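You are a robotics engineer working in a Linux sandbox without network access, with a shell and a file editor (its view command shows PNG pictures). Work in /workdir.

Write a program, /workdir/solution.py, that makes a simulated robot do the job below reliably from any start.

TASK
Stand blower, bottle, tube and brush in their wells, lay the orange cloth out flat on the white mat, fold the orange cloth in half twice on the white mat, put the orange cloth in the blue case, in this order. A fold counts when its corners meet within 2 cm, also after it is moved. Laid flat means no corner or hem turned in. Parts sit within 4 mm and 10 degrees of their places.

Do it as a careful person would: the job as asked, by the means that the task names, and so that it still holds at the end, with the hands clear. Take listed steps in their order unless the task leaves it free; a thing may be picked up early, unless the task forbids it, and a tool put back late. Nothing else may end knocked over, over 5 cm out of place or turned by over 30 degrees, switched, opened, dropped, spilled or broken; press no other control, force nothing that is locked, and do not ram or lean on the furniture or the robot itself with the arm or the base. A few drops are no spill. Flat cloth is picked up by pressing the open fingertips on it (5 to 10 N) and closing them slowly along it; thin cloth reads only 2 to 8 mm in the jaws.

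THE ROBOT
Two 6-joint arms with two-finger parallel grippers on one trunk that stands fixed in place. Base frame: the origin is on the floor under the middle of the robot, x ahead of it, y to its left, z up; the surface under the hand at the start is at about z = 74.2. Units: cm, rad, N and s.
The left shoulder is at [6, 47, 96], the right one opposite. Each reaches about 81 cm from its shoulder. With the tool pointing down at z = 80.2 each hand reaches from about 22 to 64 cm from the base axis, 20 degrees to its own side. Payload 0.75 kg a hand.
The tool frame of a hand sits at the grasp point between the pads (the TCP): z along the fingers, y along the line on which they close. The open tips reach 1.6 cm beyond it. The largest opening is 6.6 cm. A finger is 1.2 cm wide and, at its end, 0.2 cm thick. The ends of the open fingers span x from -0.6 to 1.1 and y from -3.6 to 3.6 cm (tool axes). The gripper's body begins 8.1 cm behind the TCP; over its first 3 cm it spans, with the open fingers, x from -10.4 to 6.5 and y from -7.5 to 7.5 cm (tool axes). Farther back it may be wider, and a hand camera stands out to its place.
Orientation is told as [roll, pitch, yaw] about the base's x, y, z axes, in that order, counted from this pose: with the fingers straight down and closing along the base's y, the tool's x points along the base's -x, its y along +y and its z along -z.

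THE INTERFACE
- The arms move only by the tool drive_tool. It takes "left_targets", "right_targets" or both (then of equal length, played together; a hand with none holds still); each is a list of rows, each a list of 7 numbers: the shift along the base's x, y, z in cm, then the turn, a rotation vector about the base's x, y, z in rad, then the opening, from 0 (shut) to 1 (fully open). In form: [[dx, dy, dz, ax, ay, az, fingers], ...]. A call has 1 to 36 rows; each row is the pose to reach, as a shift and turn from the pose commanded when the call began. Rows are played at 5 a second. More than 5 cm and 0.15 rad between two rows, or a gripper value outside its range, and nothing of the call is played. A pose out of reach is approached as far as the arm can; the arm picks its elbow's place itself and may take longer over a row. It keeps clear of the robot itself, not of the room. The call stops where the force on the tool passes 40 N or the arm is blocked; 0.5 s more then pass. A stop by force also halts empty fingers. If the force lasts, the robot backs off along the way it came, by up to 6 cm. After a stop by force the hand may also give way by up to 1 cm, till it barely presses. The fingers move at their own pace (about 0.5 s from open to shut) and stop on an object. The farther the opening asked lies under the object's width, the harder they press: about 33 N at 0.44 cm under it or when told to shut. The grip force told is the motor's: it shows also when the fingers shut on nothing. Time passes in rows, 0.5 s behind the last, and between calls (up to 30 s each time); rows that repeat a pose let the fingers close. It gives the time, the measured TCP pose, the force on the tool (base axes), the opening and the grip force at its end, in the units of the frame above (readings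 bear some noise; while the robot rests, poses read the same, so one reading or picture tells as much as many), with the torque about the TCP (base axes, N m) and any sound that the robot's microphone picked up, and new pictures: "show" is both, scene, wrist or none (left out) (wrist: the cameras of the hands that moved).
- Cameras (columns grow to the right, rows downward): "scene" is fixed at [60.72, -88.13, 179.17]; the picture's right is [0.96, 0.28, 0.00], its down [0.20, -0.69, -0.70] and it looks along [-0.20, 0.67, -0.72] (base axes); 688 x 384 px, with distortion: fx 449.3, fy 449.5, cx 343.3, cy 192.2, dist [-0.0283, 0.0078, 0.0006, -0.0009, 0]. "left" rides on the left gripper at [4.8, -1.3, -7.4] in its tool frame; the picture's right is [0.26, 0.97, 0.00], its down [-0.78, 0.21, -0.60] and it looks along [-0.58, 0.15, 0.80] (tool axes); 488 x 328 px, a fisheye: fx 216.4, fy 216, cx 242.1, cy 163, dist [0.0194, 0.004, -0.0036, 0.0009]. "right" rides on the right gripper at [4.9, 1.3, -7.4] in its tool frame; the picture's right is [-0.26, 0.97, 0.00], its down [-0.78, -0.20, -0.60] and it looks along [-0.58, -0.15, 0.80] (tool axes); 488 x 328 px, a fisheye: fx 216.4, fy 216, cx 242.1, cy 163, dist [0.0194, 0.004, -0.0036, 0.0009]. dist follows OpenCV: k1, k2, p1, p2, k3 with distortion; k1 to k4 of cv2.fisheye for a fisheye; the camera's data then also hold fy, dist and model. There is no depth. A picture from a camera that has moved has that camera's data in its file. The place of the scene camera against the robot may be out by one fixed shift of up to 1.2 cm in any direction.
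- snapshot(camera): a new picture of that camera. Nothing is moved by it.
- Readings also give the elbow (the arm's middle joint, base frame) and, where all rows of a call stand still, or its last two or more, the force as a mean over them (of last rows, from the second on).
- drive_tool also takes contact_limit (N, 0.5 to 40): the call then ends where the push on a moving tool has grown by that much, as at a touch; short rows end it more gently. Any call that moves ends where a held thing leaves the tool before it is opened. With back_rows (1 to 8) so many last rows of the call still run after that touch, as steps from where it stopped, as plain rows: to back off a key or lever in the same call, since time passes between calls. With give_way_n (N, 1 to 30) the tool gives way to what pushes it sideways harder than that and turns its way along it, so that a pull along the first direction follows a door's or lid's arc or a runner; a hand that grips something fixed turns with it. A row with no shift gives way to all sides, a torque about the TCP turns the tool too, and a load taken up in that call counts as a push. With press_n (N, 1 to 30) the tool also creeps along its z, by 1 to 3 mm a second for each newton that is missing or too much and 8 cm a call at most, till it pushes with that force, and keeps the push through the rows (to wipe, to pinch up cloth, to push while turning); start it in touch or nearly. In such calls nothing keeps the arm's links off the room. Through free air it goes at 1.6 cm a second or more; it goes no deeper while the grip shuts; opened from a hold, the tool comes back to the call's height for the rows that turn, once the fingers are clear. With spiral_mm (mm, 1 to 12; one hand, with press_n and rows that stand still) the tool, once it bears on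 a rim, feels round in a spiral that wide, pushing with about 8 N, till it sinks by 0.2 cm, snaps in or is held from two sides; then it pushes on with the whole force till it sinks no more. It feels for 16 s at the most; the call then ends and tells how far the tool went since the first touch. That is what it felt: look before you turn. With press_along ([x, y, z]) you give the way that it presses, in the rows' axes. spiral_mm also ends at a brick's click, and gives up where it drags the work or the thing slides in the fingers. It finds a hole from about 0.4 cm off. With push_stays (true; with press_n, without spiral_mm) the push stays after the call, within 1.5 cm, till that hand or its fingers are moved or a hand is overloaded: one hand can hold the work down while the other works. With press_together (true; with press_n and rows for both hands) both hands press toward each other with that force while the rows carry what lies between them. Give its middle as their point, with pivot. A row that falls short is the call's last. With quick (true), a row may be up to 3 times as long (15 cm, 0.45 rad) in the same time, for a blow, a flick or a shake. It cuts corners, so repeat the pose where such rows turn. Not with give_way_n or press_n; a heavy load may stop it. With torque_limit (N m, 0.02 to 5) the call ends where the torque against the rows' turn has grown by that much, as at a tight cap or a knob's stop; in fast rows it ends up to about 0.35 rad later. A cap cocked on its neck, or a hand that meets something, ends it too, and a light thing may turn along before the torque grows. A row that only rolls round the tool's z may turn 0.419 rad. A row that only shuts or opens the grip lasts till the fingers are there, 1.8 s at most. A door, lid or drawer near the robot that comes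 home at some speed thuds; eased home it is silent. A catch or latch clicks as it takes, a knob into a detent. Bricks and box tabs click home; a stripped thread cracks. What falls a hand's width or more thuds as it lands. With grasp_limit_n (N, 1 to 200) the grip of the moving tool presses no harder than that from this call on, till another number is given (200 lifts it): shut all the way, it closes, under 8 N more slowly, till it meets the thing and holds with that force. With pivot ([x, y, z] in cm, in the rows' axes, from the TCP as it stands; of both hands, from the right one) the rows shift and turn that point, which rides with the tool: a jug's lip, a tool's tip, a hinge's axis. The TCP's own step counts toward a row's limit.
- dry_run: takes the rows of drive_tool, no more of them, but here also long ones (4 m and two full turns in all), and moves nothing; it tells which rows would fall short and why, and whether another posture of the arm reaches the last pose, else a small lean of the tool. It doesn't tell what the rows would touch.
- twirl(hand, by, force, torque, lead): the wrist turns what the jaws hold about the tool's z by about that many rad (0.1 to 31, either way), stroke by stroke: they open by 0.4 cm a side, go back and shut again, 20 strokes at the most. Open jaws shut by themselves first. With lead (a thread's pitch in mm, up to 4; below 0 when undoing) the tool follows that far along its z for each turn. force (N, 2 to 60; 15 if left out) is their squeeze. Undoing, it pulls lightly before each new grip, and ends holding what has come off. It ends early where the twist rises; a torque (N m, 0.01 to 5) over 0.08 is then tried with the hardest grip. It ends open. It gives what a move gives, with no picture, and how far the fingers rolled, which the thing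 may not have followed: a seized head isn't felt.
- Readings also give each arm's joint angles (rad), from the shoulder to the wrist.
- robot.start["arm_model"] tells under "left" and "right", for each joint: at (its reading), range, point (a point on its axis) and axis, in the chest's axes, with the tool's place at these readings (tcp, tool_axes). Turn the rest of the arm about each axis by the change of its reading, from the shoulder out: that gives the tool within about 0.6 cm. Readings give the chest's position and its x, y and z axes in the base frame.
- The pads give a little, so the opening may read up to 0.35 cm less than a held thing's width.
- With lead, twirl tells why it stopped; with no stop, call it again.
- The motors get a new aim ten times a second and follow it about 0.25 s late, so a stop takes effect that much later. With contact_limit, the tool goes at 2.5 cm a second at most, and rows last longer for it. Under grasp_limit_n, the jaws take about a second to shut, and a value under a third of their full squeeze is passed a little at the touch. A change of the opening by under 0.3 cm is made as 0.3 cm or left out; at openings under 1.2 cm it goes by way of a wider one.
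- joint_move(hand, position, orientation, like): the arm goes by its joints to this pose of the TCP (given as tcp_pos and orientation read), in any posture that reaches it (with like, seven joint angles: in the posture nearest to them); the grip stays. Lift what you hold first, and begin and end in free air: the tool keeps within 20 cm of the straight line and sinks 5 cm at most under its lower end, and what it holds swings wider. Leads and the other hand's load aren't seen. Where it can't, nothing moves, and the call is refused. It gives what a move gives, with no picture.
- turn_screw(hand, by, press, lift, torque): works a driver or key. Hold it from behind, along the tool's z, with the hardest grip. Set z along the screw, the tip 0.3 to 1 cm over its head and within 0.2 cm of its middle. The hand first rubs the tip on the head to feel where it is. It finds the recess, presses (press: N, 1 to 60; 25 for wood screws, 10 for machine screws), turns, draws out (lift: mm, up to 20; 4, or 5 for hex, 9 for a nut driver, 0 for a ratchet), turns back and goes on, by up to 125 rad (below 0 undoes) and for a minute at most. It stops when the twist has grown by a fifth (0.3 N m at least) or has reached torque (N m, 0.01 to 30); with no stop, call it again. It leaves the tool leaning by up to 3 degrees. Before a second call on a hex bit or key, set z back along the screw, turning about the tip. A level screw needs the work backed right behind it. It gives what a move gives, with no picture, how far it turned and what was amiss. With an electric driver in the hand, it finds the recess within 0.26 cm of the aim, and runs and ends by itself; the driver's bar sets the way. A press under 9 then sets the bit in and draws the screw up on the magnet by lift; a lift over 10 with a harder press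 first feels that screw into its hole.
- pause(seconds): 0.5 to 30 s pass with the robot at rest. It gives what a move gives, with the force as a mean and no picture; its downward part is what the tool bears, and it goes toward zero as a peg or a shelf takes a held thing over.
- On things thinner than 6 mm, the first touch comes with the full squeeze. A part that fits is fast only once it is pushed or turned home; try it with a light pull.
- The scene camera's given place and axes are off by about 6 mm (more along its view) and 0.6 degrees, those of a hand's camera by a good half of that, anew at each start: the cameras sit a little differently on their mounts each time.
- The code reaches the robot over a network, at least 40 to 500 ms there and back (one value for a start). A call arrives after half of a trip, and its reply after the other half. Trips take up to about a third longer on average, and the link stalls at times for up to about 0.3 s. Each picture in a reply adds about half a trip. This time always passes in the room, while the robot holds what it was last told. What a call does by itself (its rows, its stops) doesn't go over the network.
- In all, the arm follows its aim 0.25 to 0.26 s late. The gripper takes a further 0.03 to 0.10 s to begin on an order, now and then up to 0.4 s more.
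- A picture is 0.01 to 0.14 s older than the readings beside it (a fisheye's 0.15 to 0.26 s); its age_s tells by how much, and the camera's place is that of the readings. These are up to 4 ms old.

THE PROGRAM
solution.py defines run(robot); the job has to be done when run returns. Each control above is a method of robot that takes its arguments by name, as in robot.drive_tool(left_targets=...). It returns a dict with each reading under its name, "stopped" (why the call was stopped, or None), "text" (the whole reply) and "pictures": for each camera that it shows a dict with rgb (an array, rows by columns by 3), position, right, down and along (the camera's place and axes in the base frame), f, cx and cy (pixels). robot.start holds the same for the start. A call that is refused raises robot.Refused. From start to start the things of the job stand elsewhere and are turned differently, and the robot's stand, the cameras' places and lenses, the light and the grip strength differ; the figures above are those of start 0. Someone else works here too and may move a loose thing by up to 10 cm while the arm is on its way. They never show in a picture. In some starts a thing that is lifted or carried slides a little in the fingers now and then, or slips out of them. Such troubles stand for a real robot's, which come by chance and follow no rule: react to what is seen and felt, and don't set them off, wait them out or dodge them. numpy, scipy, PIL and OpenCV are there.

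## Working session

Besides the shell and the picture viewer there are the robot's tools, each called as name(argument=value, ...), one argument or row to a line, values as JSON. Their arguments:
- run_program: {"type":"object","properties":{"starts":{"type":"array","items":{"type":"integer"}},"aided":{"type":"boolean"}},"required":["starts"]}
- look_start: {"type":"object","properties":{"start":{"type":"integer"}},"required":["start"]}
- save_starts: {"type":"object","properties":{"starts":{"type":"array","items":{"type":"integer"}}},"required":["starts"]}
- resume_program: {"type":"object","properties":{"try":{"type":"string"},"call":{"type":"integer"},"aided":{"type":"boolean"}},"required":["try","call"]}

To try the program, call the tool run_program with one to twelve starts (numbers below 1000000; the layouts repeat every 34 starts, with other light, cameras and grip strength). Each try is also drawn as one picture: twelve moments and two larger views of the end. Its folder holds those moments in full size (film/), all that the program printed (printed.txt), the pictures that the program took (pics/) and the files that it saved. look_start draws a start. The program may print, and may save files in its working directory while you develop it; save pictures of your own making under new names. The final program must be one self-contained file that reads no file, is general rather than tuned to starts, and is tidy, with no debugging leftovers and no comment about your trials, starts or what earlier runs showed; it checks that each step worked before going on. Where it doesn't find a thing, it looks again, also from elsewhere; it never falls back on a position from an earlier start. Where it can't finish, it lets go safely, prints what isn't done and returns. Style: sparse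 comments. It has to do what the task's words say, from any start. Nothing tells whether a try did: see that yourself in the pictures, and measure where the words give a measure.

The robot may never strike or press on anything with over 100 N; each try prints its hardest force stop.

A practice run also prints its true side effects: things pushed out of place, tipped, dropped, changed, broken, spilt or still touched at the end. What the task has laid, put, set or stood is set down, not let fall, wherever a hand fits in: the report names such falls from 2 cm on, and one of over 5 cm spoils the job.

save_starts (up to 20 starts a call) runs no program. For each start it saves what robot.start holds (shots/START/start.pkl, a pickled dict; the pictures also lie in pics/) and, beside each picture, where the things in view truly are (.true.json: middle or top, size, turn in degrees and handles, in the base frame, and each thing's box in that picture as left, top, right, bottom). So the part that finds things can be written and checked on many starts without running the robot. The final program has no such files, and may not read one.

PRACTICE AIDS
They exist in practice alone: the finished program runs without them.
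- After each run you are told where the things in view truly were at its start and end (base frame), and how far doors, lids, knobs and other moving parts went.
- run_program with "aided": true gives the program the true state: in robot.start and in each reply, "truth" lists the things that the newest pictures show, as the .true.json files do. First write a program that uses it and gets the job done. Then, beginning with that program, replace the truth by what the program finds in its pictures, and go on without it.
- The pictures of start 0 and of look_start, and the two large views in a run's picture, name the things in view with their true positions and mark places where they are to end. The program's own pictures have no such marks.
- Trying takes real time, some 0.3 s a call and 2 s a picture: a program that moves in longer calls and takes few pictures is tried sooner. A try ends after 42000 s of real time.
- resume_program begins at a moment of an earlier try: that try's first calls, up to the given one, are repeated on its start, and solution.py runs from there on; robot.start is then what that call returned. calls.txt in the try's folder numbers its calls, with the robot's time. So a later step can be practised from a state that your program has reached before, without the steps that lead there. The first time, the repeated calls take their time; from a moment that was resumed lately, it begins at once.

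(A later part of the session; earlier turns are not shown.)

```bash
cd /workdir && sed -n '1,72p;160,188p;198,224p;246,251p;282,289p;334,345p;386,390p;400,449p' dev.py; cat steps.py t17.py
```

```text
import pickle, time, os, glob
np.set_printoptions(suppress=True, linewidth=200, precision=2)
def state_of(c):
    d={k:v for k,v in c.__dict__.items() if k not in ('robot','left','right','arms','reading','holder','outline','packed')}; d['npacked']=[i.name for i in c.packed]
    a=[{k:v for k,v in arm.__dict__.items() if k not in ('rig','sightings','finger_edges')} for arm in c.arms]
    return d,a,{k:v for k,v in c.reading.items() if k!='pictures'}
class U(pickle.Unpickler):
    def find_class(self,m,n):
        return globals()[n] if n in globals() and isinstance(globals()[n],type) else super().find_class(m,n)
def plain(o):
    if isinstance(o,dict): return {k:plain(v) for k,v in o.items()}
    if isinstance(o,(list,tuple)): return type(o)(plain(v) for v in o)
    if type(o).__module__==__name__: return {'__cls':type(o).__name__,**plain(o.__dict__)}
    return o
def unplain(o):
    if isinstance(o,dict):
        d={k:unplain(v) for k,v in o.items()}
        if '__cls' in d:
            x=object.__new__(globals()[d.pop('__cls')]); x.__dict__.update(d); return x
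        return d
    if isinstance(o,(list,tuple)): return type(o)(unplain(v) for v in o)
    return o
def dump(o,name): pickle.dump(plain(o),open(name+'.pkl','wb'))
def load(name): return unplain(pickle.load(open(name if name.endswith('.pkl') else name+'.pkl','rb')))
def checkpoint(c,name):
    dump(state_of(c),name); print('CHECKPOINT',name,'t',c.reading['t'],flush=True)
def restore(cls,robot,name):
    d,a,rd=load(name)
    c=object.__new__(cls); c.__dict__.update(d); c.robot=robot
    c.reading={**rd,**(robot.start if robot else {})}
    c.arms=[]
    for x in a:
        arm=object.__new__(Arm); arm.__dict__.update(x); arm.rig=c; arm.sightings=[]; arm.finger_edges=None; c.arms.append(arm)
    c.arms=tuple(c.arms); c.left,c.right=c.arms
    c.packed=[i for i in c.items if i.name in d.get('npacked',[p.name for p in d.get('packed',[])])]; c.holder=c.outline=None; c.cloth_state='x'
    if len(c.packed)==4: c.heap=c.heap[:0]
    if c.case and len(c.case.place)==3: c.case=Case(*c.case.place)
    return c
def truth(c,name):
    return next((t for t in c.reading.get('truth',[]) if name in t['name']),None)
def sheet(ims,name,cols=3,scale=1):
    ims=[np.nan_to_num(i).clip(0,255).astype(np.uint8) for i in ims]
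    ims=[cv2.cvtColor(i,8) if i.ndim==2 else i for i in ims]
    H=max(i.shape[0] for i in ims); W=max(i.shape[1] for i in ims)
    ims=[cv2.copyMakeBorder(i,0,H-i.shape[0],0,W-i.shape[1],0) for i in ims]
    while len(ims)%cols: ims.append(ims[0]*0)
    im=np.vstack([np.hstack(ims[i:i+cols]) for i in range(0,len(ims),cols)])
    if scale!=1: im=cv2.resize(im,None,fx=scale,fy=scale,interpolation=cv2.INTER_AREA if scale<1 else cv2.INTER_CUBIC)
    cv2.imwrite(name,im[:,:,::-1])
def log(*a):
    print(*[str(x).replace('np.float64','').replace('array','') if not isinstance(x,float) else round(x,2) for x in a],file=open('log.txt','a'),flush=True)
def ct(c):
    t=truth(c,'cloth')
    return t and f"own {t['own_corners']} open {t['lies_open']} top {t['top_z']}"
class Exp:
    def __init__(s,robot,name):
        s.c=c=restore(Job if 'Job' in globals() else Folder,robot,name); c.__dict__.setdefault('misses',0); c.stale=0; c.strokes=np.zeros(4); c.wary=True; c.laid=None; s.ims=[]; s.t=time.time()
        for a in c.arms: a.grip=1.0 if a.opening>6.3 else 0.0 if a.opening<1 else a.opening/6.6
    def snap(s,*a,tag=''):
        c=s.c
        for x in a:
            v=c.scene() if x is None else c.look(x); im=v.rgb
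            if x is None:
                u=v.project(c.mat.point(0,0,12)).astype(int); x0=int(np.clip(u[0]-122,0,688-244)); y0=int(np.clip(u[1]-82,0,384-164))
                im=cv2.resize(im[y0:y0+164,x0:x0+244],None,fx=2,fy=2,interpolation=cv2.INTER_CUBIC)
            im=im.copy(); cv2.putText(im,f'{len(s.ims)} {tag}',(5,20),0,.6,(255,255,0),2); s.ims.append(im)
        log(len(s.ims)-1,tag,c.reading['t'],round(time.time()-s.t),ct(c),c.left.opening,c.right.opening)
        sheet(s.ims,'sheet.png',4,.8)
        return v
    def own(s): return np.array(truth(s.c,'cloth')['own_corners'])
def record(cls,robot,body):
    c=cls(robot) if isinstance(cls,type) else cls; c0=Rig.look; shots=[]
    def look(self,arm):
        v=c0(self,arm); v.truth=self.reading.get('truth'); v.t=self.reading['t']; shots.append(v); return v
    Rig.look=look
    call0=Rig.call; n=[0]
    def call(self,tool,**k):
        r=call0(self,tool,**k); n[0]+=1
        m=truth(self,'mat')
        if m and self.mat is not None and hasattr(self,'calibrated') and not hasattr(self,'off'): self.off=self.mat.centre-m['top']
        if r.get('stopped') and 'contact_limit' not in k: log('STOP',n[0],r['stopped'])
        return r
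    Rig.call=call; Rig.ncalls=n
    f0=Rig.follow
    def follow(self,paths,*a,**k):
        if len(getattr(self,'packed',[]))==4:
            B=self.obstacles(); who=[f.name for f in traceback.extract_stack()[-5:-1]]
            if self.right in paths:
                g=min((norm((p+HAND_BALLS[:,:3]@R.T)[:,None]-B[:,:3])-HAND_BALLS[:,3:]-B[:,3]).min() for p,R in paths[self.right])
                if g<2: log('NEAR items',float(g),*who)
            N=len(next(iter(paths.values()))); P={a:paths.get(a,[a.pose]*N) for a in self.arms}
            g=min(arms_gap({a:P[a][i] for a in P}) for i in range(N))
            if g<.5: log('NEAR arms',float(g),*who)
        return f0(self,paths,*a,**k)
    Rig.follow=follow
    try: body(c)
    except Exception as ex:
        log('FAILED',c.reading['t'],traceback.format_exc()[-600:]); print('FAILED',repr(ex))
    dump(shots,'shots')
def note(c,o):
    t=truth(c,'cloth'); own=np.array(t['own_corners'])+getattr(c,'off',0) if t else None
    NOTES.append(dict(views=o.views,centre=o.centre,own=own,t=c.reading['t'],open=t and t['lies_open'],top=t and t['top_z'],mat=c.mat))
    dump(NOTES[-1],'note%02d'%(len(NOTES)-1))
    log('SEEN',len(NOTES)-1,c.reading['t'],'area',round(o.area),o.whole,t and (t['lies_open'],t['top_z']),
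        ' '.join(f"{i}:{v.score:.2f}"+('*%d'%norm(own-v.point).argmin() if t and norm(own-v.point).min()<1.2 else '') for i,v in enumerate(o.vertices)))
def draw_note(n,k=0,size=420,half=27,o=None,label=''):
    o=o or Outline(n['views'],n['centre']); g=Grid(o.centre,half,2*half/size); v=o.views[k]
    im=np.nan_to_num(g.draw(v,v.rgb.astype(np.float32),MAT_Z+.1)).clip(0,255).astype(np.uint8)[::-1,::-1].copy()
    px=lambda p: tuple(int(x) for x in (size-g.cell(p))[::-1])
    for p in o.points[::3]: cv2.circle(im,px(p),0,(0,0,255),-1)
    for i,x in enumerate(o.vertices):
        cv2.putText(im,f'{i}:{x.score:.1f}',tuple(np.add(px(x.point+2.2*x.outward),(-14,4)).tolist()),0,.42,(0,0,160),1)
    if n['own'] is not None:
        for i,p in enumerate(n['own']): cv2.circle(im,px(p),5,(0,255,255),1)
    cv2.putText(im,f"{label} {n['open']}",(4,16),0,.55,(255,0,255),2)
    return im
SNAPS=[]
def snap(c,tag,*arms):
    for x in (None,)+arms:
        v=c.scene() if x is None else c.look(x); im=v.rgb
        if x is None:
            u=v.project(c.mat.point(0,0,8)).astype(int); x0=int(np.clip(u[0]-122,0,688-244)); y0=int(np.clip(u[1]-82,0,384-164))
            im=cv2.resize(im[y0:y0+164,x0:x0+244],None,fx=2,fy=2,interpolation=cv2.INTER_CUBIC)
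        im=im.copy(); cv2.putText(im,f'{len(NOTES)} {tag}',(5,20),0,.6,(255,255,0),2); SNAPS.append(im)
    sheet(SNAPS,"sheet.png",5,.65)
def HOOK(*a): pass
def pairs(c):
    if not truth(c,'cloth'): return None
    o=np.array(truth(c,'cloth')['own_corners']); return np.array([norm(o[i]-o[j]) for i,j in ((0,1),(1,2),(2,3),(3,0),(0,2),(1,3))])
def seen(c,h=37):
    o=c.see_cloth(h); log('   sides',o.sides(),*o.dents(),'pairs',pairs(c),ct(c)); return o
def trial(c,arm,point,closing,w,press,rows=6,drift=np.zeros(3),squeeze=200,lift=3,tag='',lean=np.zeros(3),undo=True):
def corners_log(c,tag):
    log(tag,ct(c),'pairs',pairs(c),[a.opening for a in c.arms])
def cc(c):
    t=truth(c,'cloth'); return np.array(t['own_corners'])+getattr(c,'off',0)
def eye(c,arm,p,yaw,dist=9,h=3.5,lean=.75):
    R=attitude(yaw,lean); tip=at_height(p-dist*heading(yaw),MAT_Z+h); pose=(tip-R@TIP,R)
    c.go(arm,(pose[0]+8*UP,R),pose,grip=1.0,step=3)
def edge_trial(c,arm,edge,inward,f,slope,press=5,gap=1.0,lift=7,flip=False,lean=np.zeros(3),squeeze=200):
def rel(c,tag):
    if not truth(c,'cloth'): return log(tag,[(a.opening,c.reading[a.name+'_grasp_force']) for a in c.arms if a.opening<1.5])
    o=cc(c); m=o.mean(0); p=pairs(c)
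    log(tag,'mid',m[:2],' '.join(f'{i}:({a:.1f} {b:.1f} {z:.1f})' for i,(a,b,z) in enumerate(np.c_[(o-m)[:,:2],o[:,2]-MAT_Z])),'pairs',p,[(a.opening,c.reading[a.name+'_grasp_force']) for a in c.arms if a.opening<1.5],'top',truth(c,'cloth')['top_z'])
def big(c,tag,arm):
    im=c.look(arm).rgb[10:260,100:400]; im=cv2.resize(im,None,fx=1.05,fy=1.05,interpolation=cv2.INTER_CUBIC); cv2.putText(im,tag,(5,20),0,.6,(0,0,255),2); SNAPS.append(im); sheet(SNAPS,'sheet.png',5,1)
def snap(c,tag,*arms):
    v=c.scene(); t=truth(c,'cloth'); p=np.array(t['centre']) if t else c.cloth_at
    u=v.project(p).astype(int); im=cv2.copyMakeBorder(v.rgb,100,100,100,100,0)[u[1]+40:u[1]+150,u[0]+35:u[0]+165]
    im=cv2.resize(im,(315,262),interpolation=cv2.INTER_CUBIC); cv2.putText(im,f'{len(NOTES)} {tag}',(5,20),0,.6,(255,255,0),2); SNAPS.append(im); sheet(SNAPS,"sheet.png",5,1)
    for a in arms: big(c,tag,a)
def two(c,o,hem=2.0,fold=1.2,lean=.45,flip=0,end=1.0,press=9,back=.5,shift=0,low=2.0):
def popq():
    with open('/workdir/queue.json','r+') as f:
        fcntl.flock(f,fcntl.LOCK_EX); q=json.load(f); v=q.pop(0); f.seek(0); f.truncate(); json.dump(q,f)
    return v
def gather(c,arm,g,press,stop,rise,rows=5):
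    log(' shut',arm.opening,arm.tip[2]-MAT_Z,arm.force,(cc(c)-o0)[:,1]); tiny(c,f'shut {arm.opening}',arm)
    return o0
def topview(c,arm,p,tag,n=8):
    v=c.look_at(arm,p,24); g=Grid(p,13,26/196); im=np.nan_to_num(g.draw(v,v.rgb.astype(np.float32),MAT_Z+.3)).clip(0,255).astype(np.uint8)[::-1,::-1].copy()
    SNAPS.append(im); sheet(SNAPS,'sheet.png',n,1)
def wide(c,tag,arm,n=6):
    im=c.look(arm).rgb[0:250,90:400]; im=cv2.resize(im,(260,210),interpolation=cv2.INTER_AREA); cv2.putText(im,tag,(3,14),0,.45,(0,0,255),1); SNAPS.append(im); sheet(SNAPS,'sheet.png',n,1)
def snap(c,tag,*arms):
    v=c.scene(); t=truth(c,'cloth'); p=np.array(t['centre']) if t else c.cloth_at
    u=v.project(p).astype(int); im=cv2.copyMakeBorder(v.rgb,100,100,100,100,0)[u[1]+45:u[1]+150,u[0]+35:u[0]+165]
    im=cv2.resize(im,(260,210),interpolation=cv2.INTER_CUBIC); cv2.putText(im,f'{len(NOTES)} {tag}',(5,20),0,.6,(255,255,0),2); SNAPS.append(im); sheet(SNAPS,"sheet.png",6,1)
    for a in arms: wide(c,tag,a)
V={}
def side(c,arm,p,tag,yaw=-np.pi/2,n=6,dist=6,h=4):
    eye(c,arm,p,yaw,dist,h,.6); c.call('pause',seconds=.5); v=c.look(arm); u=v.project(p).astype(int)
    im=cv2.copyMakeBorder(v.rgb,150,150,150,150,0)[u[1]+150-45:u[1]+150+65,u[0]+150-95:u[0]+150+95]; im=cv2.resize(im[::-1,::-1],(260,150),interpolation=cv2.INTER_CUBIC)
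    cv2.putText(im,tag,(3,14),0,.45,(0,0,255),1); SNAPS.append(im); sheet(SNAPS,'sheet.png',n,1); rel(c,tag)
    c.go(arm,(arm.pose[0]+7*UP,arm.pose[1]),step=3)
def hands(c,tag,n=6):
    for a in c.arms:
        im=c.look(a).rgb[40:240,120:370][::-1,::-1]; im=cv2.resize(im,(260,210),interpolation=cv2.INTER_CUBIC); cv2.putText(im,a.name[0]+' '+tag,(3,14),0,.45,(0,0,255),1); SNAPS.append(im)
    sheet(SNAPS,'sheet.png',n,1)
def top(c,tag,h=37,half=20):
    o=c.see_cloth(h); log('   shape',o.sides(),*o.dents()); rel(c,tag); SNAPS.append(draw_note(NOTES[-1],0,210,half,o,label=tag)); sheet(SNAPS,'sheet.png',6); return o
def glide(c,routes,grips=None,step=1.5,rest=1,**k):
    routes={a:[a.pose]+list(r) for a,r in routes.items()}; paths={a:[] for a in routes}
    for leg in range(len(next(iter(routes.values())))-1):
        n=int(max(max(norm(r[leg+1][0]-r[leg][0])/step,norm(rotvec(r[leg+1][1]@r[leg][1].T))/.09) for r in routes.values()))+1
        for a,r in routes.items():
            (p,R),(q,S)=r[leg:leg+2]; p=p+R@TIP; q=q+S@TIP
            for s in np.linspace(0,1,n+1)[1:]:
                T=rot(s*rotvec(S@R.T))@R; paths[a].append((p+s*(q-p)-T@TIP,T))
    return c.follow(paths,grips,rest,**k)
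def relu(c,tag,u):
    if not truth(c,'cloth'): return
    o=cc(c); m=o.mean(0); v=np.cross(UP,u)
    log(f'{tag:8}',' '.join(f'{i}:({(p-m)@u:.1f} {(p-m)@v:.1f} {p[2]-MAT_Z:.1f})' for i,p in enumerate(o)),'max',round(float(pairs(c).max()),1),[a.opening for a in c.arms],'top',truth(c,'cloth')['top_z'])
def tell(c,tag):
    if not truth(c,'cloth'): return log(f'  {tag:8}',[a.opening for a in c.arms])
    o=c.mat.centre
    log(f'  {tag:8}',' '.join('%d:(%.1f %.1f %.1f)'%(i,*p) for i,p in enumerate(cc(c)-o)),'max',round(float(pairs(c).max()),1),[a.opening for a in c.arms],'R (%.1f %.1f %.1f)'%tuple(c.right.tip-o),'L (%.1f %.1f %.1f)'%tuple(c.left.tip-o),'top',truth(c,'cloth')['top_z'],(b:=truth(c,'blower')) and b['centre'][:2])
def corner_note(c,view,grid,p):
    im=cv2.resize(np.nan_to_num(grid.draw(view,view.colours(),MAT_Z+.15)).clip(0,255).astype(np.uint8)[::-1,::-1],(210,210)); px=lambda q: tuple(int(x) for x in (210-grid.cell(q)*210/grid.shape[0])[::-1])
    cv2.circle(im,px(p),3,(0,0,255),-1); log('  corner',c.mat.local(p))
    for q in cc(c) if truth(c,'cloth') else []:
        if q[2]<MAT_Z+1: cv2.circle(im,px(q),4,(0,255,255),1)
    SNAPS.append(im)
def held_truly(c):
    if not truth(c,'cloth'): return ''
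    o=cc(c); o=o[np.argsort(norm(o-c.right.tip))[:2]]; return ((o-c.right.tip)@c.right.pose[1]).ravel()
import sys,glob,re
for d in sorted(sum([glob.glob(f'runs/{a}*') for a in sys.argv[1:]],[])):
    out=[];last=''
    for l in open(d+'/log.txt'):
        if l.startswith('SEEN') and 'area' in l:
            m=re.match(r'SEEN (\d+) \S+ area (\d+) \w+ (?:\(([\d.]+))?',l); last=f"{m[1]}:{m[2]}"+(f"/{m[3][1:]}" if m[3] else '')
        elif l.startswith('STEP'): out.append(last+{'spread_once':'S','smooth':'m','first_fold':' F1','crease':' Cr','second_fold':' F2','stow':' ST'}.get(l.split()[1],' '+l.split()[1]))
        elif l.startswith('LOST'): out[-1]+='!'+re.sub(r'.*(slipped|not come|reach|where it|stayed).*',r'\1',l.strip())[:8]
        elif re.match(r'  (FOLDED|STOWED)',l): out[-1]+='='+(re.search(r'max ([\d.]+)',l) or '??')[1]
        elif l.startswith(('STOP','DONE','FAILED')): out.append('['+l.strip()[:40]+']')
    print(d[5:],' '.join(out))
from lib import *
import sys,glob
ims=[]; size,half,cols=map(int,sys.argv[1].split(','))
for a in sys.argv[2:]:
    r,ii=a.split(':'); d=glob.glob(f"runs/{r.replace('_','_start')}")[0]
    for i in ii.split(','):
        n=load(f'{d}/note{int(i):02d}'); ims.append(draw_note(n,0,size,half,label=r[4:]+':'+i))
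sheet(ims,'v/a.png',cols)
```

```bash
cd /workdir && cat src/b_survey.py; sed -n 360,400p src/a_core.py; cat runs/139_start102/pics/*.true.json 2>/dev/null | head -5; ls runs/139_start102 | head -30; ls shots | head; cat shots/0/pics/*scene.true.json 2>/dev/null | head -80
```

```text
# ---------------------------------------------------------------- getting to know the workplace

class Cell(Rig):
    """The robot in its workplace, with everything measured against the mat."""

    def __init__(self, robot):
        super().__init__(robot)
        self.mat = None

    def home(self, arm):
        p = arm.shoulder + np.array([25.0, -9.0 * arm.side, 6.0])
        return p, attitude(bearing(p - arm.shoulder))

    def park(self, *arms):
        self.move({arm: [arm.raised(arm.pose, 92 - arm.pose[0][2]), self.home(arm)] for arm in arms}, step=3.5)

    def radial(self, arm, p, tilt=0.0, roll=0.0):
        return np.asarray(p, float), attitude(bearing(p - arm.shoulder), tilt, roll)

    def find_mat(self):
        start = self.robot.start
        views = [self.scene(start)] + [arm.view(start) for arm in self.arms]
        for lean in (0.0, 0.3, None):
            self.mat = Mat.find(views)
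            if self.mat:
                return
            if lean is None:
                raise Trouble("the white mat is not to be seen")
            for arm in self.arms:
                self.go(arm, (self.home(arm)[0] + 6 * UP, attitude(-arm.side * (0.9 - 2 * lean), lean)))
                views.append(self.look(arm))
            views.append(self.scene())

    def calibration_views(self, arm, plan):
        views = []
        for reach, turn, z, tilt, roll in plan:
            yaw = bearing(self.mat.centre - arm.shoulder) + arm.side * turn
            pose = at_height(arm.shoulder + reach * heading(yaw), z), attitude(yaw, tilt, arm.side * roll)
            try:
                self.go(arm, pose, step=3.5, rest=2)
            except OutOfReach:
                continue
            views.append(self.look(arm))
        return views

    def calibrate(self):
        self.find_mat()
        plans = ([(32, 0.0, 101, 0.05, 0.0), (40, 0.45, 101, -0.25, -1.1), (50, 0.35, 99, 0.0, -1.0), (50, 0.0, 100, -0.3, 0.0),
                  (47, -0.2, 96, 0.0, 0.9), (40, -0.15, 94, 0.4, 0.6), (46, 0.0, 108, 0.35, -0.4)],
                 [(36, 0.2, 104, 0.0, -0.4), (52, 0.1, 97, -0.2, -0.5), (44, -0.1, 99, 0.1, 0.5), (36, -0.1, 96, 0.2, 0.2)])
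        self.park(*self.arms)
        for arm in self.arms:
            views = []
            for plan in plans:
                views += self.calibration_views(arm, plan)
                if views and arm.calibrate(views, self.mat) < 0.45:
                    break
            else:
                raise Trouble(f"the {arm.name} camera does not make out the mat")
            if arm is self.left:
                self.mat = Mat(self.mat.centre[:2] - arm.errors[6:8], self.mat.yaw)
                arm.errors[6:8] = 0
                arm.calibrate(views, self.mat)
            self.park(arm)
        self.calibrate_scene()

    def calibrate_scene(self):
        given = self.scene()
        prior = np.r_[[1.5] * 3, [0.015] * 3]
        x = np.zeros(6)

        def moved(x):
            return given.placed(given.p + x[:3], rot(x[3:]) @ given.R)

        for reach in (14, 6, 3):
            points, pixels, normal = self.mat.edges_in(moved(x), reach)
            x = optimize.least_squares(
                lambda x: np.r_[((moved(x).project(points) - pixels) * normal).sum(1), 0.5 * x / prior],
                x, x_scale=prior, loss="soft_l1", f_scale=reach / 8).x
        view = moved(x)
        self.scene_pose = view.p, view.R
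        whites = self.mat.white_in(view)
        if len(whites) > 20:
            self.scene_white = np.median(whites, 0)
    def slope(self):
        return self.pose[1][2, 1]

    @property
    def force(self):
        return np.array(self.rig.reading[self.name + "_contact_force"])

    def forward(self, q, errors=None):
        """TCP, tool axes, and the points and axes of the joints."""
        e = self.errors if errors is None else errors
        R = rot([e[9], e[10], 0])
        t = self.shoulder - R @ self.shoulder + e[6:9]
        points, axes = np.empty((6, 3)), np.empty((6, 3))
        for i in range(6):
            if i in (2, 3):
                t = t + R @ unit(self.points[i] - self.points[i - 1]) * e[9 + i]
            points[i], axes[i] = R @ self.points[i] + t, R @ self.axes[i]
            R = R @ rot(self.axes[i] * (q[i] + e[i] - self.q0[i]))
            t = points[i] - R @ self.points[i]
        return R @ (self.p0 + self.R0 @ e[19:22]) + t, R @ self.R0, points, axes

    def nominal(self, q):
        return self.forward(q, np.zeros_like(self.errors))[:2]

    def inverse(self, p, R, q=None, slack=False):
        """Joint readings for a pose, well inside the joints' ranges, or None; with slack, near enough will do."""
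        if q is None:
            yaw = bearing(p - 20 * R[:, 2] - self.shoulder)
            roll = rotvec(attitude(yaw).T @ R)[2]
            q = np.array([-self.side * yaw, 0.3, 1.3, 0, 1.2, roll * np.sign(self.axes[5] @ self.R0[:, 2])])
        low, high = self.limits[:, 0] + 0.08, self.limits[:, 1] - 0.08
        low[2] = 0.3 if slack else 0.45
        for _ in range(25):
            now, turn, points, axes = self.forward(q)
            miss = np.r_[p - now, 20 * rotvec(R @ turn.T)]
            if np.abs(miss).max() < 0.005:
                return q
            J = np.vstack([np.cross(axes, now - points).T, 20 * axes.T])
            step = np.linalg.solve(J.T @ J + 0.05 * np.eye(6), J.T @ miss)
            q = np.clip(q + step * min(1, 0.5 / np.abs(step).max()), low, high)
        return q if slack and np.abs(miss).max() < 1.5 else None
calls.txt
film
film.png
log.txt
note00.pkl
note01.pkl
note02.pkl
note03.pkl
note04.pkl
note05.pkl
note06.pkl
note07.pkl
note08.pkl
note09.pkl
note10.pkl
note11.pkl
note12.pkl
note13.pkl
note14.pkl
note15.pkl
note16.pkl
note17.pkl
note18.pkl
note19.pkl
note20.pkl
note21.pkl
packed.pkl
pics
printed.txt
sheet.png
0
1
10
11
12
13
14
15
16
17
{"time_s": 0.0, "things": [{"name": "black air blower", "centre": [65.6, 45.7, 79.4], "size": [4.5, 4.5, 10.8], "yaw": 156.0, "tilt": 0, "foot_top_z": [74.0, 84.8], "box": [456, 126, 470, 153]}, {"name": "white spray bottle", "centre": [43.7, 34.6, 79.1], "size": [3.5, 3.5, 10.2], "yaw": 158.0, "tilt": 0, "foot_top_z": [74.0, 84.2], "box": [393, 134, 404, 161]}, {"name": "yellow swab tube", "centre": [55.5, 31.4, 78.2], "size": [2.6, 2.6, 8.4], "yaw": -164.0, "tilt": 0, "foot_top_z": [74.0, 82.4], "box": [425, 150, 436, 173]}, {"name": "red keyboard brush", "centre": [66.5, 27.3, 78.6], "size": [1.7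, 1.7, 9.2], "yaw": -63.0, "tilt": 0, "foot_top_z": [74.0, 83.2], "box": [457, 162, 468, 186]}, {"name": "orange cloth", "centre": [32.6, 43.6, 76.3], "corners": [[36.4, 55.3, 76.5], [32.5, 56.7, 74.2], [28.7, 37.8, 76.9], [35.9, 35.0, 74.1]], "top_z": 81.2, "own_corners": [[28.3, 41.3, 74.1], [35.9, 35.0, 74.1], [29.0, 40.6, 77.2], [35.3, 56.1, 74.1]], "lies_open": 0.22, "box": [365, 114, 393, 153]}, {"name": "white mat", "top": [43.5, 6.0, 74.2], "size": [39.0, 39.0], "yaw": -90.0}, {"name": "blue case", "top": [37.0, -27.5, 74.4], "size": [22.4, 22.4], "yaw": -90.0}, {"name": "blue case", "centre": [40.2, -27.5, 75.5], "size": [23.0, 29.5, 3.0], "yaw": -90.0, "tilt": 0, "foot_top_z": [74.0, 77.0], "box": [267, 250, 402, 358]}]}
```

```bash
cd /workdir && cp -r src src_bak14 && cat > e66.py <<'EOF'
def turn(c,o,angle=-np.pi/2,r=10,press=4,grow=1.0,goal=(-3,0),off=0,n=20):
    nr,fr,fl,nl=o.quad(); m=(nr+fr+fl+nl)/4; v=unit(fl+nl-fr-nr); u=np.cross(v,UP); G=c.mat.point(*goal)
    path={a:[m+s*(G-m)+rot(s*angle*UP)@(a.side*(r+s*grow)*v-np.sign(angle)*a.side*off*u) for s in np.linspace(0,1,n)] for a in c.arms}
    grips={}
    for a,P in path.items():
        far=max(P,key=lambda p:norm(p-a.shoulder)); z=a.radial_hand(far)[1][:,2]
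        grips[a]=Grip(P[0],bearing(far-a.shoulder)+np.pi/2,0.0,lean=unit(at_height(z,0))*np.arccos(-z[2]))
    assert all(c.can_take(a,g) for a,g in grips.items())
    log('gap',min(arms_gap({a:(g.pose[0]+path[a][i]-g.point,g.pose[1]) for a,g in grips.items()}) for i in range(n)))
    c.hover(grips); c.touch_down(grips,press); snap(c,'on')
    c.bear_down({a:[(p-P[0],0.0) for p in P[1:]+P[-1:]] for a,P in path.items()},press); tell(c,'turned'); snap(c,'turned')
    c.lift_off(grips); c.cloth_at=G
def run(robot):
    e=Exp(robot,'/workdir/runs/116_start87/packed'); V.update(popq()); log('SEEN 0 VARIANT',V)
    def body(c):
        c.cloth_at=c.mat.point(-4,3); o=c.see_cloth(32); tell(c,'half'); SNAPS.append(draw_note(NOTES[-1],0,210,19,o))
        turn(c,o,**V)
        o=seen(c,32); SNAPS.extend([draw_note(NOTES[-1],k,210,19,o) for k in (0,1)]); sheet(SNAPS,'sheet.png',6)
    record(e.c,robot,body)
EOF
./build.sh e66.py; echo '[{},{"r":12.5},{"r":11,"off":5}]' > queue.json
```

```text
(no output)
```

resume_program(
  try="118_start87",
  call=366,
  aided=true,
)

```text
start 87: the program ran to its end; ended at 598 s after 16 calls; force stops 0; side effects: none; picture: runs/140_start87/film.png
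truly, at the start (base frame, cm): black air blower middle [51.4, 39.2, 79.4], turned -174.0 degrees; white spray bottle middle [42.5, 44.8, 79.1], turned 87.0 degrees; yellow swab tube middle [43.1, 33.6, 78.2], turned -69.0 degrees; red keyboard brush middle [61.8, 29.5, 78.6], turned -78.0 degrees; orange cloth middle [31.5, 41.8, 76.1], its own corners [[27.1, 40.1, 74.1], [35.9, 37.2, 74.1], [32.4, 35.3, 82.7], [29.9, 56.0, 74.3]], 22% lying open; white mat top [43.5, 6.0, 74.2], turned -90.0 degrees; blue case top [37.0, -27.5, 74.4], turned -90.0 degrees; blue case middle [40.2, -27.5, 75.5], turned -90.0 degrees
truly, at the end (base frame, cm): black air blower middle [51.6, -19.5, 79.8], turned 100.0 degrees; white spray bottle middle [51.5, -25.9, 79.5], turned 16.0 degrees; yellow swab tube middle [51.6, -31.3, 78.6], turned -112.0 degrees; red keyboard brush middle [51.6, -36.1, 79.0], turned -122.0 degrees; orange cloth middle [41.2, 4.7, 74.4], its own corners [[54.1, 13.9, 74.3], [54.4, 13.7, 74.4], [25.4, 8.3, 75.4], [25.2, 8.2, 74.4]], 50% lying open; white mat top [43.5, 6.0, 74.2], turned -90.0 degrees; blue case top [37.0, -27.5, 74.4], turned -90.0 degrees; blue case middle [40.2, -27.5, 75.5], turned -90.0 degrees
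```

resume_program(
  try="118_start87",
  call=366,
  aided=true,
)

```text
start 87: the program ran to its end; ended at 598 s after 16 calls; force stops 0; side effects: none; picture: runs/141_start87/film.png
truly, at the start (base frame, cm): black air blower middle [51.4, 39.2, 79.4], turned -174.0 degrees; white spray bottle middle [42.5, 44.8, 79.1], turned 87.0 degrees; yellow swab tube middle [43.1, 33.6, 78.2], turned -69.0 degrees; red keyboard brush middle [61.8, 29.5, 78.6], turned -78.0 degrees; orange cloth middle [31.5, 41.8, 76.1], its own corners [[27.1, 40.1, 74.1], [35.9, 37.2, 74.1], [32.4, 35.3, 82.7], [29.9, 56.0, 74.3]], 22% lying open; white mat top [43.5, 6.0, 74.2], turned -90.0 degrees; blue case top [37.0, -27.5, 74.4], turned -90.0 degrees; blue case middle [40.2, -27.5, 75.5], turned -90.0 degrees
truly, at the end (base frame, cm): black air blower middle [51.6, -19.5, 79.8], turned 100.0 degrees; white spray bottle middle [51.5, -25.9, 79.5], turned 16.0 degrees; yellow swab tube middle [51.6, -31.3, 78.6], turned -112.0 degrees; red keyboard brush middle [51.6, -36.1, 79.0], turned -122.0 degrees; orange cloth middle [41.1, 4.9, 74.4], its own corners [[54.6, 13.4, 74.3], [54.8, 13.2, 74.4], [25.5, 9.5, 75.3], [25.3, 9.5, 74.5]], 50% lying open; white mat top [43.5, 6.0, 74.2], turned -90.0 degrees; blue case top [37.0, -27.5, 74.4], turned -90.0 degrees; blue case middle [40.2, -27.5, 75.5], turned -90.0 degrees
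```

resume_program(
  try="118_start87",
  call=366,
  aided=true,
)

```text
start 87: the program ran to its end; ended at 598 s after 16 calls; force stops 0; side effects: none; picture: runs/142_start87/film.png
truly, at the start (base frame, cm): black air blower middle [51.4, 39.2, 79.4], turned -174.0 degrees; white spray bottle middle [42.5, 44.8, 79.1], turned 87.0 degrees; yellow swab tube middle [43.1, 33.6, 78.2], turned -69.0 degrees; red keyboard brush middle [61.8, 29.5, 78.6], turned -78.0 degrees; orange cloth middle [31.5, 41.8, 76.1], its own corners [[27.1, 40.1, 74.1], [35.9, 37.2, 74.1], [32.4, 35.3, 82.7], [29.9, 56.0, 74.3]], 22% lying open; white mat top [43.5, 6.0, 74.2], turned -90.0 degrees; blue case top [37.0, -27.5, 74.4], turned -90.0 degrees; blue case middle [40.2, -27.5, 75.5], turned -90.0 degrees
truly, at the end (base frame, cm): black air blower middle [51.6, -19.5, 79.8], turned 100.0 degrees; white spray bottle middle [51.5, -25.9, 79.5], turned 16.0 degrees; yellow swab tube middle [51.6, -31.3, 78.6], turned -112.0 degrees; red keyboard brush middle [51.6, -36.1, 79.0], turned -122.0 degrees; orange cloth middle [40.5, 5.6, 74.4], its own corners [[54.4, 13.6, 74.3], [54.6, 13.3, 74.4], [25.1, 11.0, 75.5], [25.0, 11.0, 74.3]], 50% lying open; white mat top [43.5, 6.0, 74.2], turned -90.0 degrees; blue case top [37.0, -27.5, 74.4], turned -90.0 degrees; blue case middle [40.2, -27.5, 75.5], turned -90.0 degrees
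```

```bash
cd /workdir && ./show.sh 140 141 142
```

```text
== runs/140_start87
SEEN 0 VARIANT {}
  half     0:(-11.4 17.5 0.1) 1:(-11.2 17.8 0.2) 2:(-11.2 -11.8 1.1) 3:(-11.3 -11.8 0.2) max 29.6 [6.6, 6.6] L (-2.5 18.3 26.0) top 75.3
gap 3.3
  down [ 0.15  0.02 -0.08 74.57  8.5 ] [ 0.01  0.08 -0.06 74.37  8.3 ]
  turned   0:(10.6 7.9 0.1) 1:(11.0 7.7 0.2) 2:(-18.0 2.2 1.3) 3:(-18.2 1.9 0.4) max 29.8 [0.0, 0.0] L (8.6 -0.1 0.4) top 75.6
   sides [28.81 14.48 29.63 13.78] [0.06 0.09 0.61 0.85] 0.35 pairs [ 0.37 29.52  1.02 29.46 29.26 29.71]
== runs/141_start87
SEEN 0 VARIANT {'r': 12.5}
  half     0:(-11.4 17.5 0.1) 1:(-11.2 17.8 0.2) 2:(-11.2 -11.8 1.1) 3:(-11.3 -11.8 0.2) max 29.6 [6.6, 6.6] L (-2.5 18.3 26.0) top 75.3
gap 8.14
  down [ 0.28 -0.01 -0.06 74.69  7.3 ] [ 0.19 -0.01 -0.12 74.49  7.7 ]
  turned   0:(11.3 7.3 0.1) 1:(11.5 7.1 0.2) 2:(-18.1 3.3 0.6) 3:(-18.2 3.2 0.1) max 30.0 [0.0, 0.0] L (11.2 -0.2 0.4) top 75.6
   sides [29.11 14.42 29.5  13.92] [0.05 0.07 0.55 0.63] 0.17 pairs [ 0.3  29.55  0.82 29.56 29.38 29.73]
== runs/142_start87
SEEN 0 VARIANT {'r': 11, 'off': 5}
  half     0:(-11.4 17.5 0.1) 1:(-11.2 17.8 0.2) 2:(-11.2 -11.8 1.1) 3:(-11.3 -11.8 0.2) max 29.6 [6.6, 6.6] L (-2.5 18.3 26.0) top 75.3
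gap 5.61
  down [ 0.19 -0.11  0.13 74.73  8.6 ] [ 0.1   0.14 -0.07 74.55  8.5 ]
  turned   0:(11.0 7.7 0.1) 1:(11.3 7.3 0.2) 2:(-18.2 5.3 1.4) 3:(-18.5 5.2 0.1) max 29.9 [0.0, 0.0] L (9.3 -5.2 0.5) top 75.6
   sides [29.16 14.47 29.54 13.87] [0.04 0.04 0.51 0.44] 0.17 pairs [ 0.37 29.61  1.2  29.51 29.44 29.69]
```

View /workdir/v/a.png

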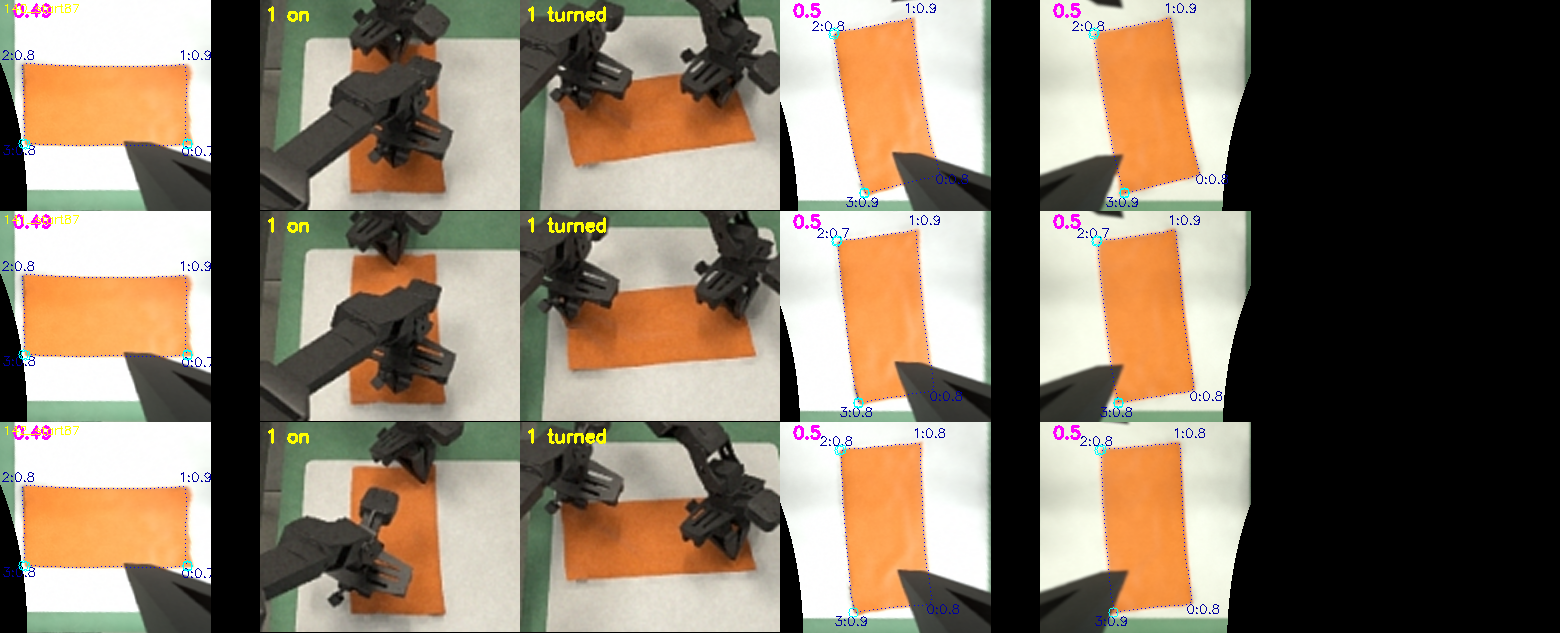

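```bash
cd /workdir && python3 - <<'EOF'
s=open('e66.py').read(); s=s[:s.index('def run')]
s=s.replace("r=10,press=4,grow=1.0,goal=(-3,0),off=0","r=11,press=4,grow=1.0,goal=(-3,-3),off=5").replace("; snap(c,'on')","").replace("; snap(c,'turned')","")
s+='''def m2(c,o,w=6,press=9,ins=(2,2),lean=.55,sq=15,way=1,slack=.98,low=1.3,top=17,shift=0,ang=-1.65,sweep=4,path=((18.4,14),(14,11),(4,4))):
    turn(c,o,ang); o=c.see_cloth(32)
    nr,fr,fl,nl=o.quad(); mids=(nl+fl)/2,(nr+fr)/2; across=unit(mids[0]-mids[1]); u=np.cross(across,UP); W=way*c.mat.R[:,0]
    G={a:Grip(m-i*a.side*across+shift*way*u,bearing(across)-a.side*np.pi/2,w,lean=-lean*a.side*across) for a,m,i in zip(c.arms,mids,ins)}
    assert all(c.can_take(a,g) for a,g in G.items())
    log('gap',arms_gap({a:g.pose for a,g in G.items()}),[g.pose[1][:,2] for g in G.values()])
    c.hover(G); c.pinch(G,press,sq); tell(c,'pinch'); snap(c,'pinch',*G)
    first=(c.left.tip+c.right.tip)/2; end=c.mat.point(-3+9*way,-3); offs={a:slack*at_height(a.tip-first,0.) for a in G}; t=wrap(np.pi/2-bearing(across))
    leans={a:-lean*a.side*c.mat.R[:,1] for a in G}
    def along(*ps,**k): c.draw({a:[(at_height(p,MAT_Z+z)+rot(UP*s*t)@offs[a],g.closing+s*t) for p,z,s in ps] for a,g in G.items()},step=1.5,leans=leans,**k)
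    along((first,top,0),(end-20*W,top,1),rest=4); tell(c,'hang'); snap(c,'hang',*G)
    along(*[(end-b*W,z,1) for b,z in list(path)+[(0,low)]]); tell(c,'down'); snap(c,'down',*G)
    c.release(dict.fromkeys(G,sweep*W),leans); tell(c,'FOLDED'); snap(c,'end'); c.cloth_at=end-7*W
def run(robot):
    e=Exp(robot,'/workdir/runs/116_start87/packed'); V.update(popq()); log('SEEN 0 VARIANT',V)
    def body(c):
        c.cloth_at=c.mat.point(-4,3); o=c.see_cloth(32)
        m2(c,o,**V)
        o=seen(c,27); SNAPS.extend([draw_note(NOTES[-1],k,210,12,o) for k in (0,1)]); sheet(SNAPS,'sheet.png',6)
    record(e.c,robot,body)
'''
open('e66.py','w').write(s)
EOF
./build.sh e66.py; echo '[{},{"way":-1},{"ang":1.65}]' > queue.json
```

```text
(no output)
```

resume_program(
  try="118_start87",
  call=366,
  aided=true,
)

```text
start 87: the program ran to its end; ended at 633 s after 43 calls; force stops 0; side effects: none; picture: runs/143_start87/film.png
truly, at the start (base frame, cm): black air blower middle [51.4, 39.2, 79.4], turned -174.0 degrees; white spray bottle middle [42.5, 44.8, 79.1], turned 87.0 degrees; yellow swab tube middle [43.1, 33.6, 78.2], turned -69.0 degrees; red keyboard brush middle [61.8, 29.5, 78.6], turned -78.0 degrees; orange cloth middle [31.5, 41.8, 76.1], its own corners [[27.1, 40.1, 74.1], [35.9, 37.2, 74.1], [32.4, 35.3, 82.7], [29.9, 56.0, 74.3]], 22% lying open; white mat top [43.5, 6.0, 74.2], turned -90.0 degrees; blue case top [37.0, -27.5, 74.4], turned -90.0 degrees; blue case middle [40.2, -27.5, 75.5], turned -90.0 degrees
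truly, at the end (base frame, cm): black air blower middle [51.6, -19.5, 79.8], turned 100.0 degrees; white spray bottle middle [51.5, -25.9, 79.5], turned 16.0 degrees; yellow swab tube middle [51.6, -31.3, 78.6], turned -112.0 degrees; red keyboard brush middle [51.6, -36.1, 79.0], turned -122.0 degrees; orange cloth middle [43.7, 1.4, 74.7], its own corners [[35.0, 1.8, 74.3], [37.3, 9.3, 74.4], [39.3, 10.4, 74.7], [33.8, 2.8, 74.5]], 32% lying open; white mat top [43.5, 6.0, 74.2], turned -90.0 degrees; blue case top [37.0, -27.5, 74.4], turned -90.0 degrees; blue case middle [40.2, -27.5, 75.5], turned -90.0 degrees
```

resume_program(
  try="118_start87",
  call=366,
  aided=true,
)

```text
start 87: the program ran to its end; ended at 640 s after 43 calls; force stops 0; side effects: none; picture: runs/144_start87/film.png
truly, at the start (base frame, cm): black air blower middle [51.4, 39.2, 79.4], turned -174.0 degrees; white spray bottle middle [42.5, 44.8, 79.1], turned 87.0 degrees; yellow swab tube middle [43.1, 33.6, 78.2], turned -69.0 degrees; red keyboard brush middle [61.8, 29.5, 78.6], turned -78.0 degrees; orange cloth middle [31.5, 41.8, 76.1], its own corners [[27.1, 40.1, 74.1], [35.9, 37.2, 74.1], [32.4, 35.3, 82.7], [29.9, 56.0, 74.3]], 22% lying open; white mat top [43.5, 6.0, 74.2], turned -90.0 degrees; blue case top [37.0, -27.5, 74.4], turned -90.0 degrees; blue case middle [40.2, -27.5, 75.5], turned -90.0 degrees
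truly, at the end (base frame, cm): black air blower middle [51.6, -19.5, 79.8], turned 100.0 degrees; white spray bottle middle [51.5, -25.9, 79.5], turned 16.0 degrees; yellow swab tube middle [51.6, -31.3, 78.6], turned -112.0 degrees; red keyboard brush middle [51.6, -36.1, 79.0], turned -122.0 degrees; orange cloth middle [37.3, 1.7, 74.8], its own corners [[48.5, 1.4, 74.3], [44.5, 8.7, 74.3], [41.8, 10.6, 74.3], [44.2, 3.7, 74.3]], 32% lying open; white mat top [43.5, 6.0, 74.2], turned -90.0 degrees; blue case top [37.0, -27.5, 74.4], turned -90.0 degrees; blue case middle [40.2, -27.5, 75.5], turned -90.0 degrees
```

resume_program(
  try="118_start87",
  call=366,
  aided=true,
)

```text
start 87: the program ran to its end; ended at 580 s after 3 calls; force stops 0; side effects: none; picture: runs/145_start87/film.png
truly, at the start (base frame, cm): black air blower middle [51.4, 39.2, 79.4], turned -174.0 degrees; white spray bottle middle [42.5, 44.8, 79.1], turned 87.0 degrees; yellow swab tube middle [43.1, 33.6, 78.2], turned -69.0 degrees; red keyboard brush middle [61.8, 29.5, 78.6], turned -78.0 degrees; orange cloth middle [31.5, 41.8, 76.1], its own corners [[27.1, 40.1, 74.1], [35.9, 37.2, 74.1], [32.4, 35.3, 82.7], [29.9, 56.0, 74.3]], 22% lying open; white mat top [43.5, 6.0, 74.2], turned -90.0 degrees; blue case top [37.0, -27.5, 74.4], turned -90.0 degrees; blue case middle [40.2, -27.5, 75.5], turned -90.0 degrees
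truly, at the end (base frame, cm): black air blower middle [51.6, -19.5, 79.8], turned 100.0 degrees; white spray bottle middle [51.5, -25.9, 79.5], turned 16.0 degrees; yellow swab tube middle [51.6, -31.3, 78.6], turned -112.0 degrees; red keyboard brush middle [51.6, -36.1, 79.0], turned -122.0 degrees; orange cloth middle [39.0, 9.1, 74.4], its own corners [[32.1, 23.5, 74.3], [32.3, 23.8, 74.4], [32.3, -5.8, 75.3], [32.2, -5.8, 74.4]], 49% lying open; white mat top [43.5, 6.0, 74.2], turned -90.0 degrees; blue case top [37.0, -27.5, 74.4], turned -90.0 degrees; blue case middle [40.2, -27.5, 75.5], turned -90.0 degrees
FAILED AssertionError()
```

```bash
cd /workdir && ./show.sh 143 144 145
```

```text
== runs/143_start87
SEEN 0 VARIANT {}
gap 2.66
  down [ 0.25 -0.26  0.29 74.66  9.1 ] [ 0.14 -0.01 -0.2  74.54 10.3 ]
  turned   0:(11.9 2.7 0.1) 1:(12.1 2.3 0.2) 2:(-17.6 2.9 0.6) 3:(-17.7 2.7 0.3) max 29.8 [0.0, 0.0] L (9.1 -10.2 0.5) top 75.1
gap 4.02 [([ 0.01, -0.52, -0.85]), ([-0.01,  0.52, -0.85])]
  down [ 0.22 -0.07  0.25 74.71 10.9 ] [ 0.18  0.38 -0.2  74.73  9.9 ]
  down [ 0.   -0.29  0.05 74.8  12.2 ] [ 0.06  0.15 -0.52 74.85 12.1 ]
  pinch    0:(10.9 1.9 0.1) 1:(10.3 2.0 0.3) 2:(-14.4 3.0 1.1) 3:(-14.3 3.1 0.2) max 25.3 [1.22, 0.36] L (-2.3 0.1 0.6) top 76.5
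  hang     0:(-9.5 -4.0 0.1) 1:(-13.4 3.0 2.3) 2:(-16.2 4.1 4.4) 3:(-13.8 -2.3 0.1) max 11.4 [1.07, 0.34] L (-14.1 1.6 16.4) top 91.8
  down     0:(-8.5 -4.2 0.1) 1:(-6.8 3.1 0.1) 2:(-6.2 4.2 0.5) 3:(-10.3 -3.4 0.5) max 8.7 [1.07, 0.36] L (5.9 1.8 1.3) top 77.4
  FOLDED   0:(-8.5 -4.2 0.1) 1:(-6.2 3.3 0.2) 2:(-4.2 4.4 0.5) 3:(-9.7 -3.2 0.3) max 9.6 [1.97, 2.02] L (9.8 1.7 7.7) top 76.8
   sides [15.7  13.44 18.54 18.95] [0.7  0.48 0.41 3.59] 2.91 pairs [7.85 2.3  9.38 1.57 9.62 7.38]
== runs/144_start87
SEEN 0 VARIANT {'way': -1}
gap 2.66
  down [ 0.22 -0.24 -0.04 74.68  8.4 ] [ 0.1   0.07  0.02 74.46  9.1 ]
  turned   0:(11.7 2.8 0.1) 1:(12.0 2.5 0.2) 2:(-17.8 2.6 0.5) 3:(-17.8 2.4 0.4) max 29.8 [0.0, 0.0] L (9.3 -10.0 0.6) top 75.0
gap 4.03 [([ 0.02, -0.52, -0.85]), ([-0.02,  0.52, -0.85])]
  down [ 0.24 -0.19  0.18 74.78 10.8 ] [ 0.11  0.54 -0.41 74.78  9.2 ]
  down [ 0.07 -0.15  0.24 74.81 12.4 ] [-0.12 -0.16 -0.06 74.67 11.7 ]
  pinch    0:(10.6 2.4 0.1) 1:(9.7 2.5 0.3) 2:(-14.9 2.4 1.0) 3:(-14.9 2.5 0.2) max 25.5 [1.16, 0.37] L (-2.9 0.1 0.5) top 76.6
  hang     0:(4.6 -2.3 0.1) 1:(8.8 3.0 2.0) 2:(5.0 3.7 4.3) 3:(2.5 -2.2 1.3) max 8.2 [1.04, 0.36] L (7.7 1.9 16.1) top 91.9
  down     0:(5.2 -4.0 0.1) 1:(1.5 3.1 0.1) 2:(-0.9 4.6 0.1) 3:(0.5 -2.3 0.1) max 10.5 [1.04, 0.39] L (-11.9 1.7 1.6) top 78.0
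  FOLDED   0:(5.0 -4.6 0.1) 1:(1.0 2.7 0.1) 2:(-1.7 4.6 0.1) 3:(0.7 -2.3 0.1) max 11.4 [2.01, 2.01] L (-16.2 1.8 8.6) top 77.2
   sides [19.71 18.22 14.54 13.16] [0.37 3.54 1.59 0.18] 2.2 pairs [ 8.32  3.3   7.31  4.88 11.38  5.01]
== runs/145_start87
SEEN 0 VARIANT {'ang': 1.65}
FAILED 580.0 Traceback (most recent call last):
  File "solution.py", line 2402, in record
    try: body(c)
         ~~~~^^^
  File "solution.py", line 2696, in body
    m2(c,o,**V)
    ~~^^^^^^^^^
  File "solution.py", line 2680, in m2
    turn(c,o,ang); o=c.see_cloth(32)
    ~~~~^^^^^^^^^
  File "solution.py", line 2674, in turn
    assert all(c.can_take(a,g) for a,g in grips.items())
           ~~~^^^^^^^^^^^^^^^^^^^^^^^^^^^^^^^^^^^^^^^^^^
AssertionError
[ WARN:0@0.030] global loadsave.cpp:275 findDecoder imread_('runs/145_start87/sheet.png'): can't open/read file: check file path/integrity
Traceback (most recent call last):
  File "/workdir/mont.py", line 5, in <module>
    im=cv2.imread(f); im=cv2.resize(im,None,fx=sc,fy=sc,interpolation=cv2.INTER_CUBIC if sc>1 else cv2.INTER_AREA); cv2.putText(im,'/'.join(f.split('/')[1::2]),(3,12),0,.4,(0,255,255),1); ims.append(im)
                         ~~~~~~~~~~^^^^^^^^^^^^^^^^^^^^^^^^^^^^^^^^^^^^^^^^^^^^^^^^^^^^^^^^^^^^^^^^^^^^^^^^^^^^^^^
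cv2.error: OpenCV(4.12.0) /io/opencv/modules/imgproc/src/resize.cpp:4208: error: (-215:Assertion failed) !ssize.empty() in function 'resize'
```

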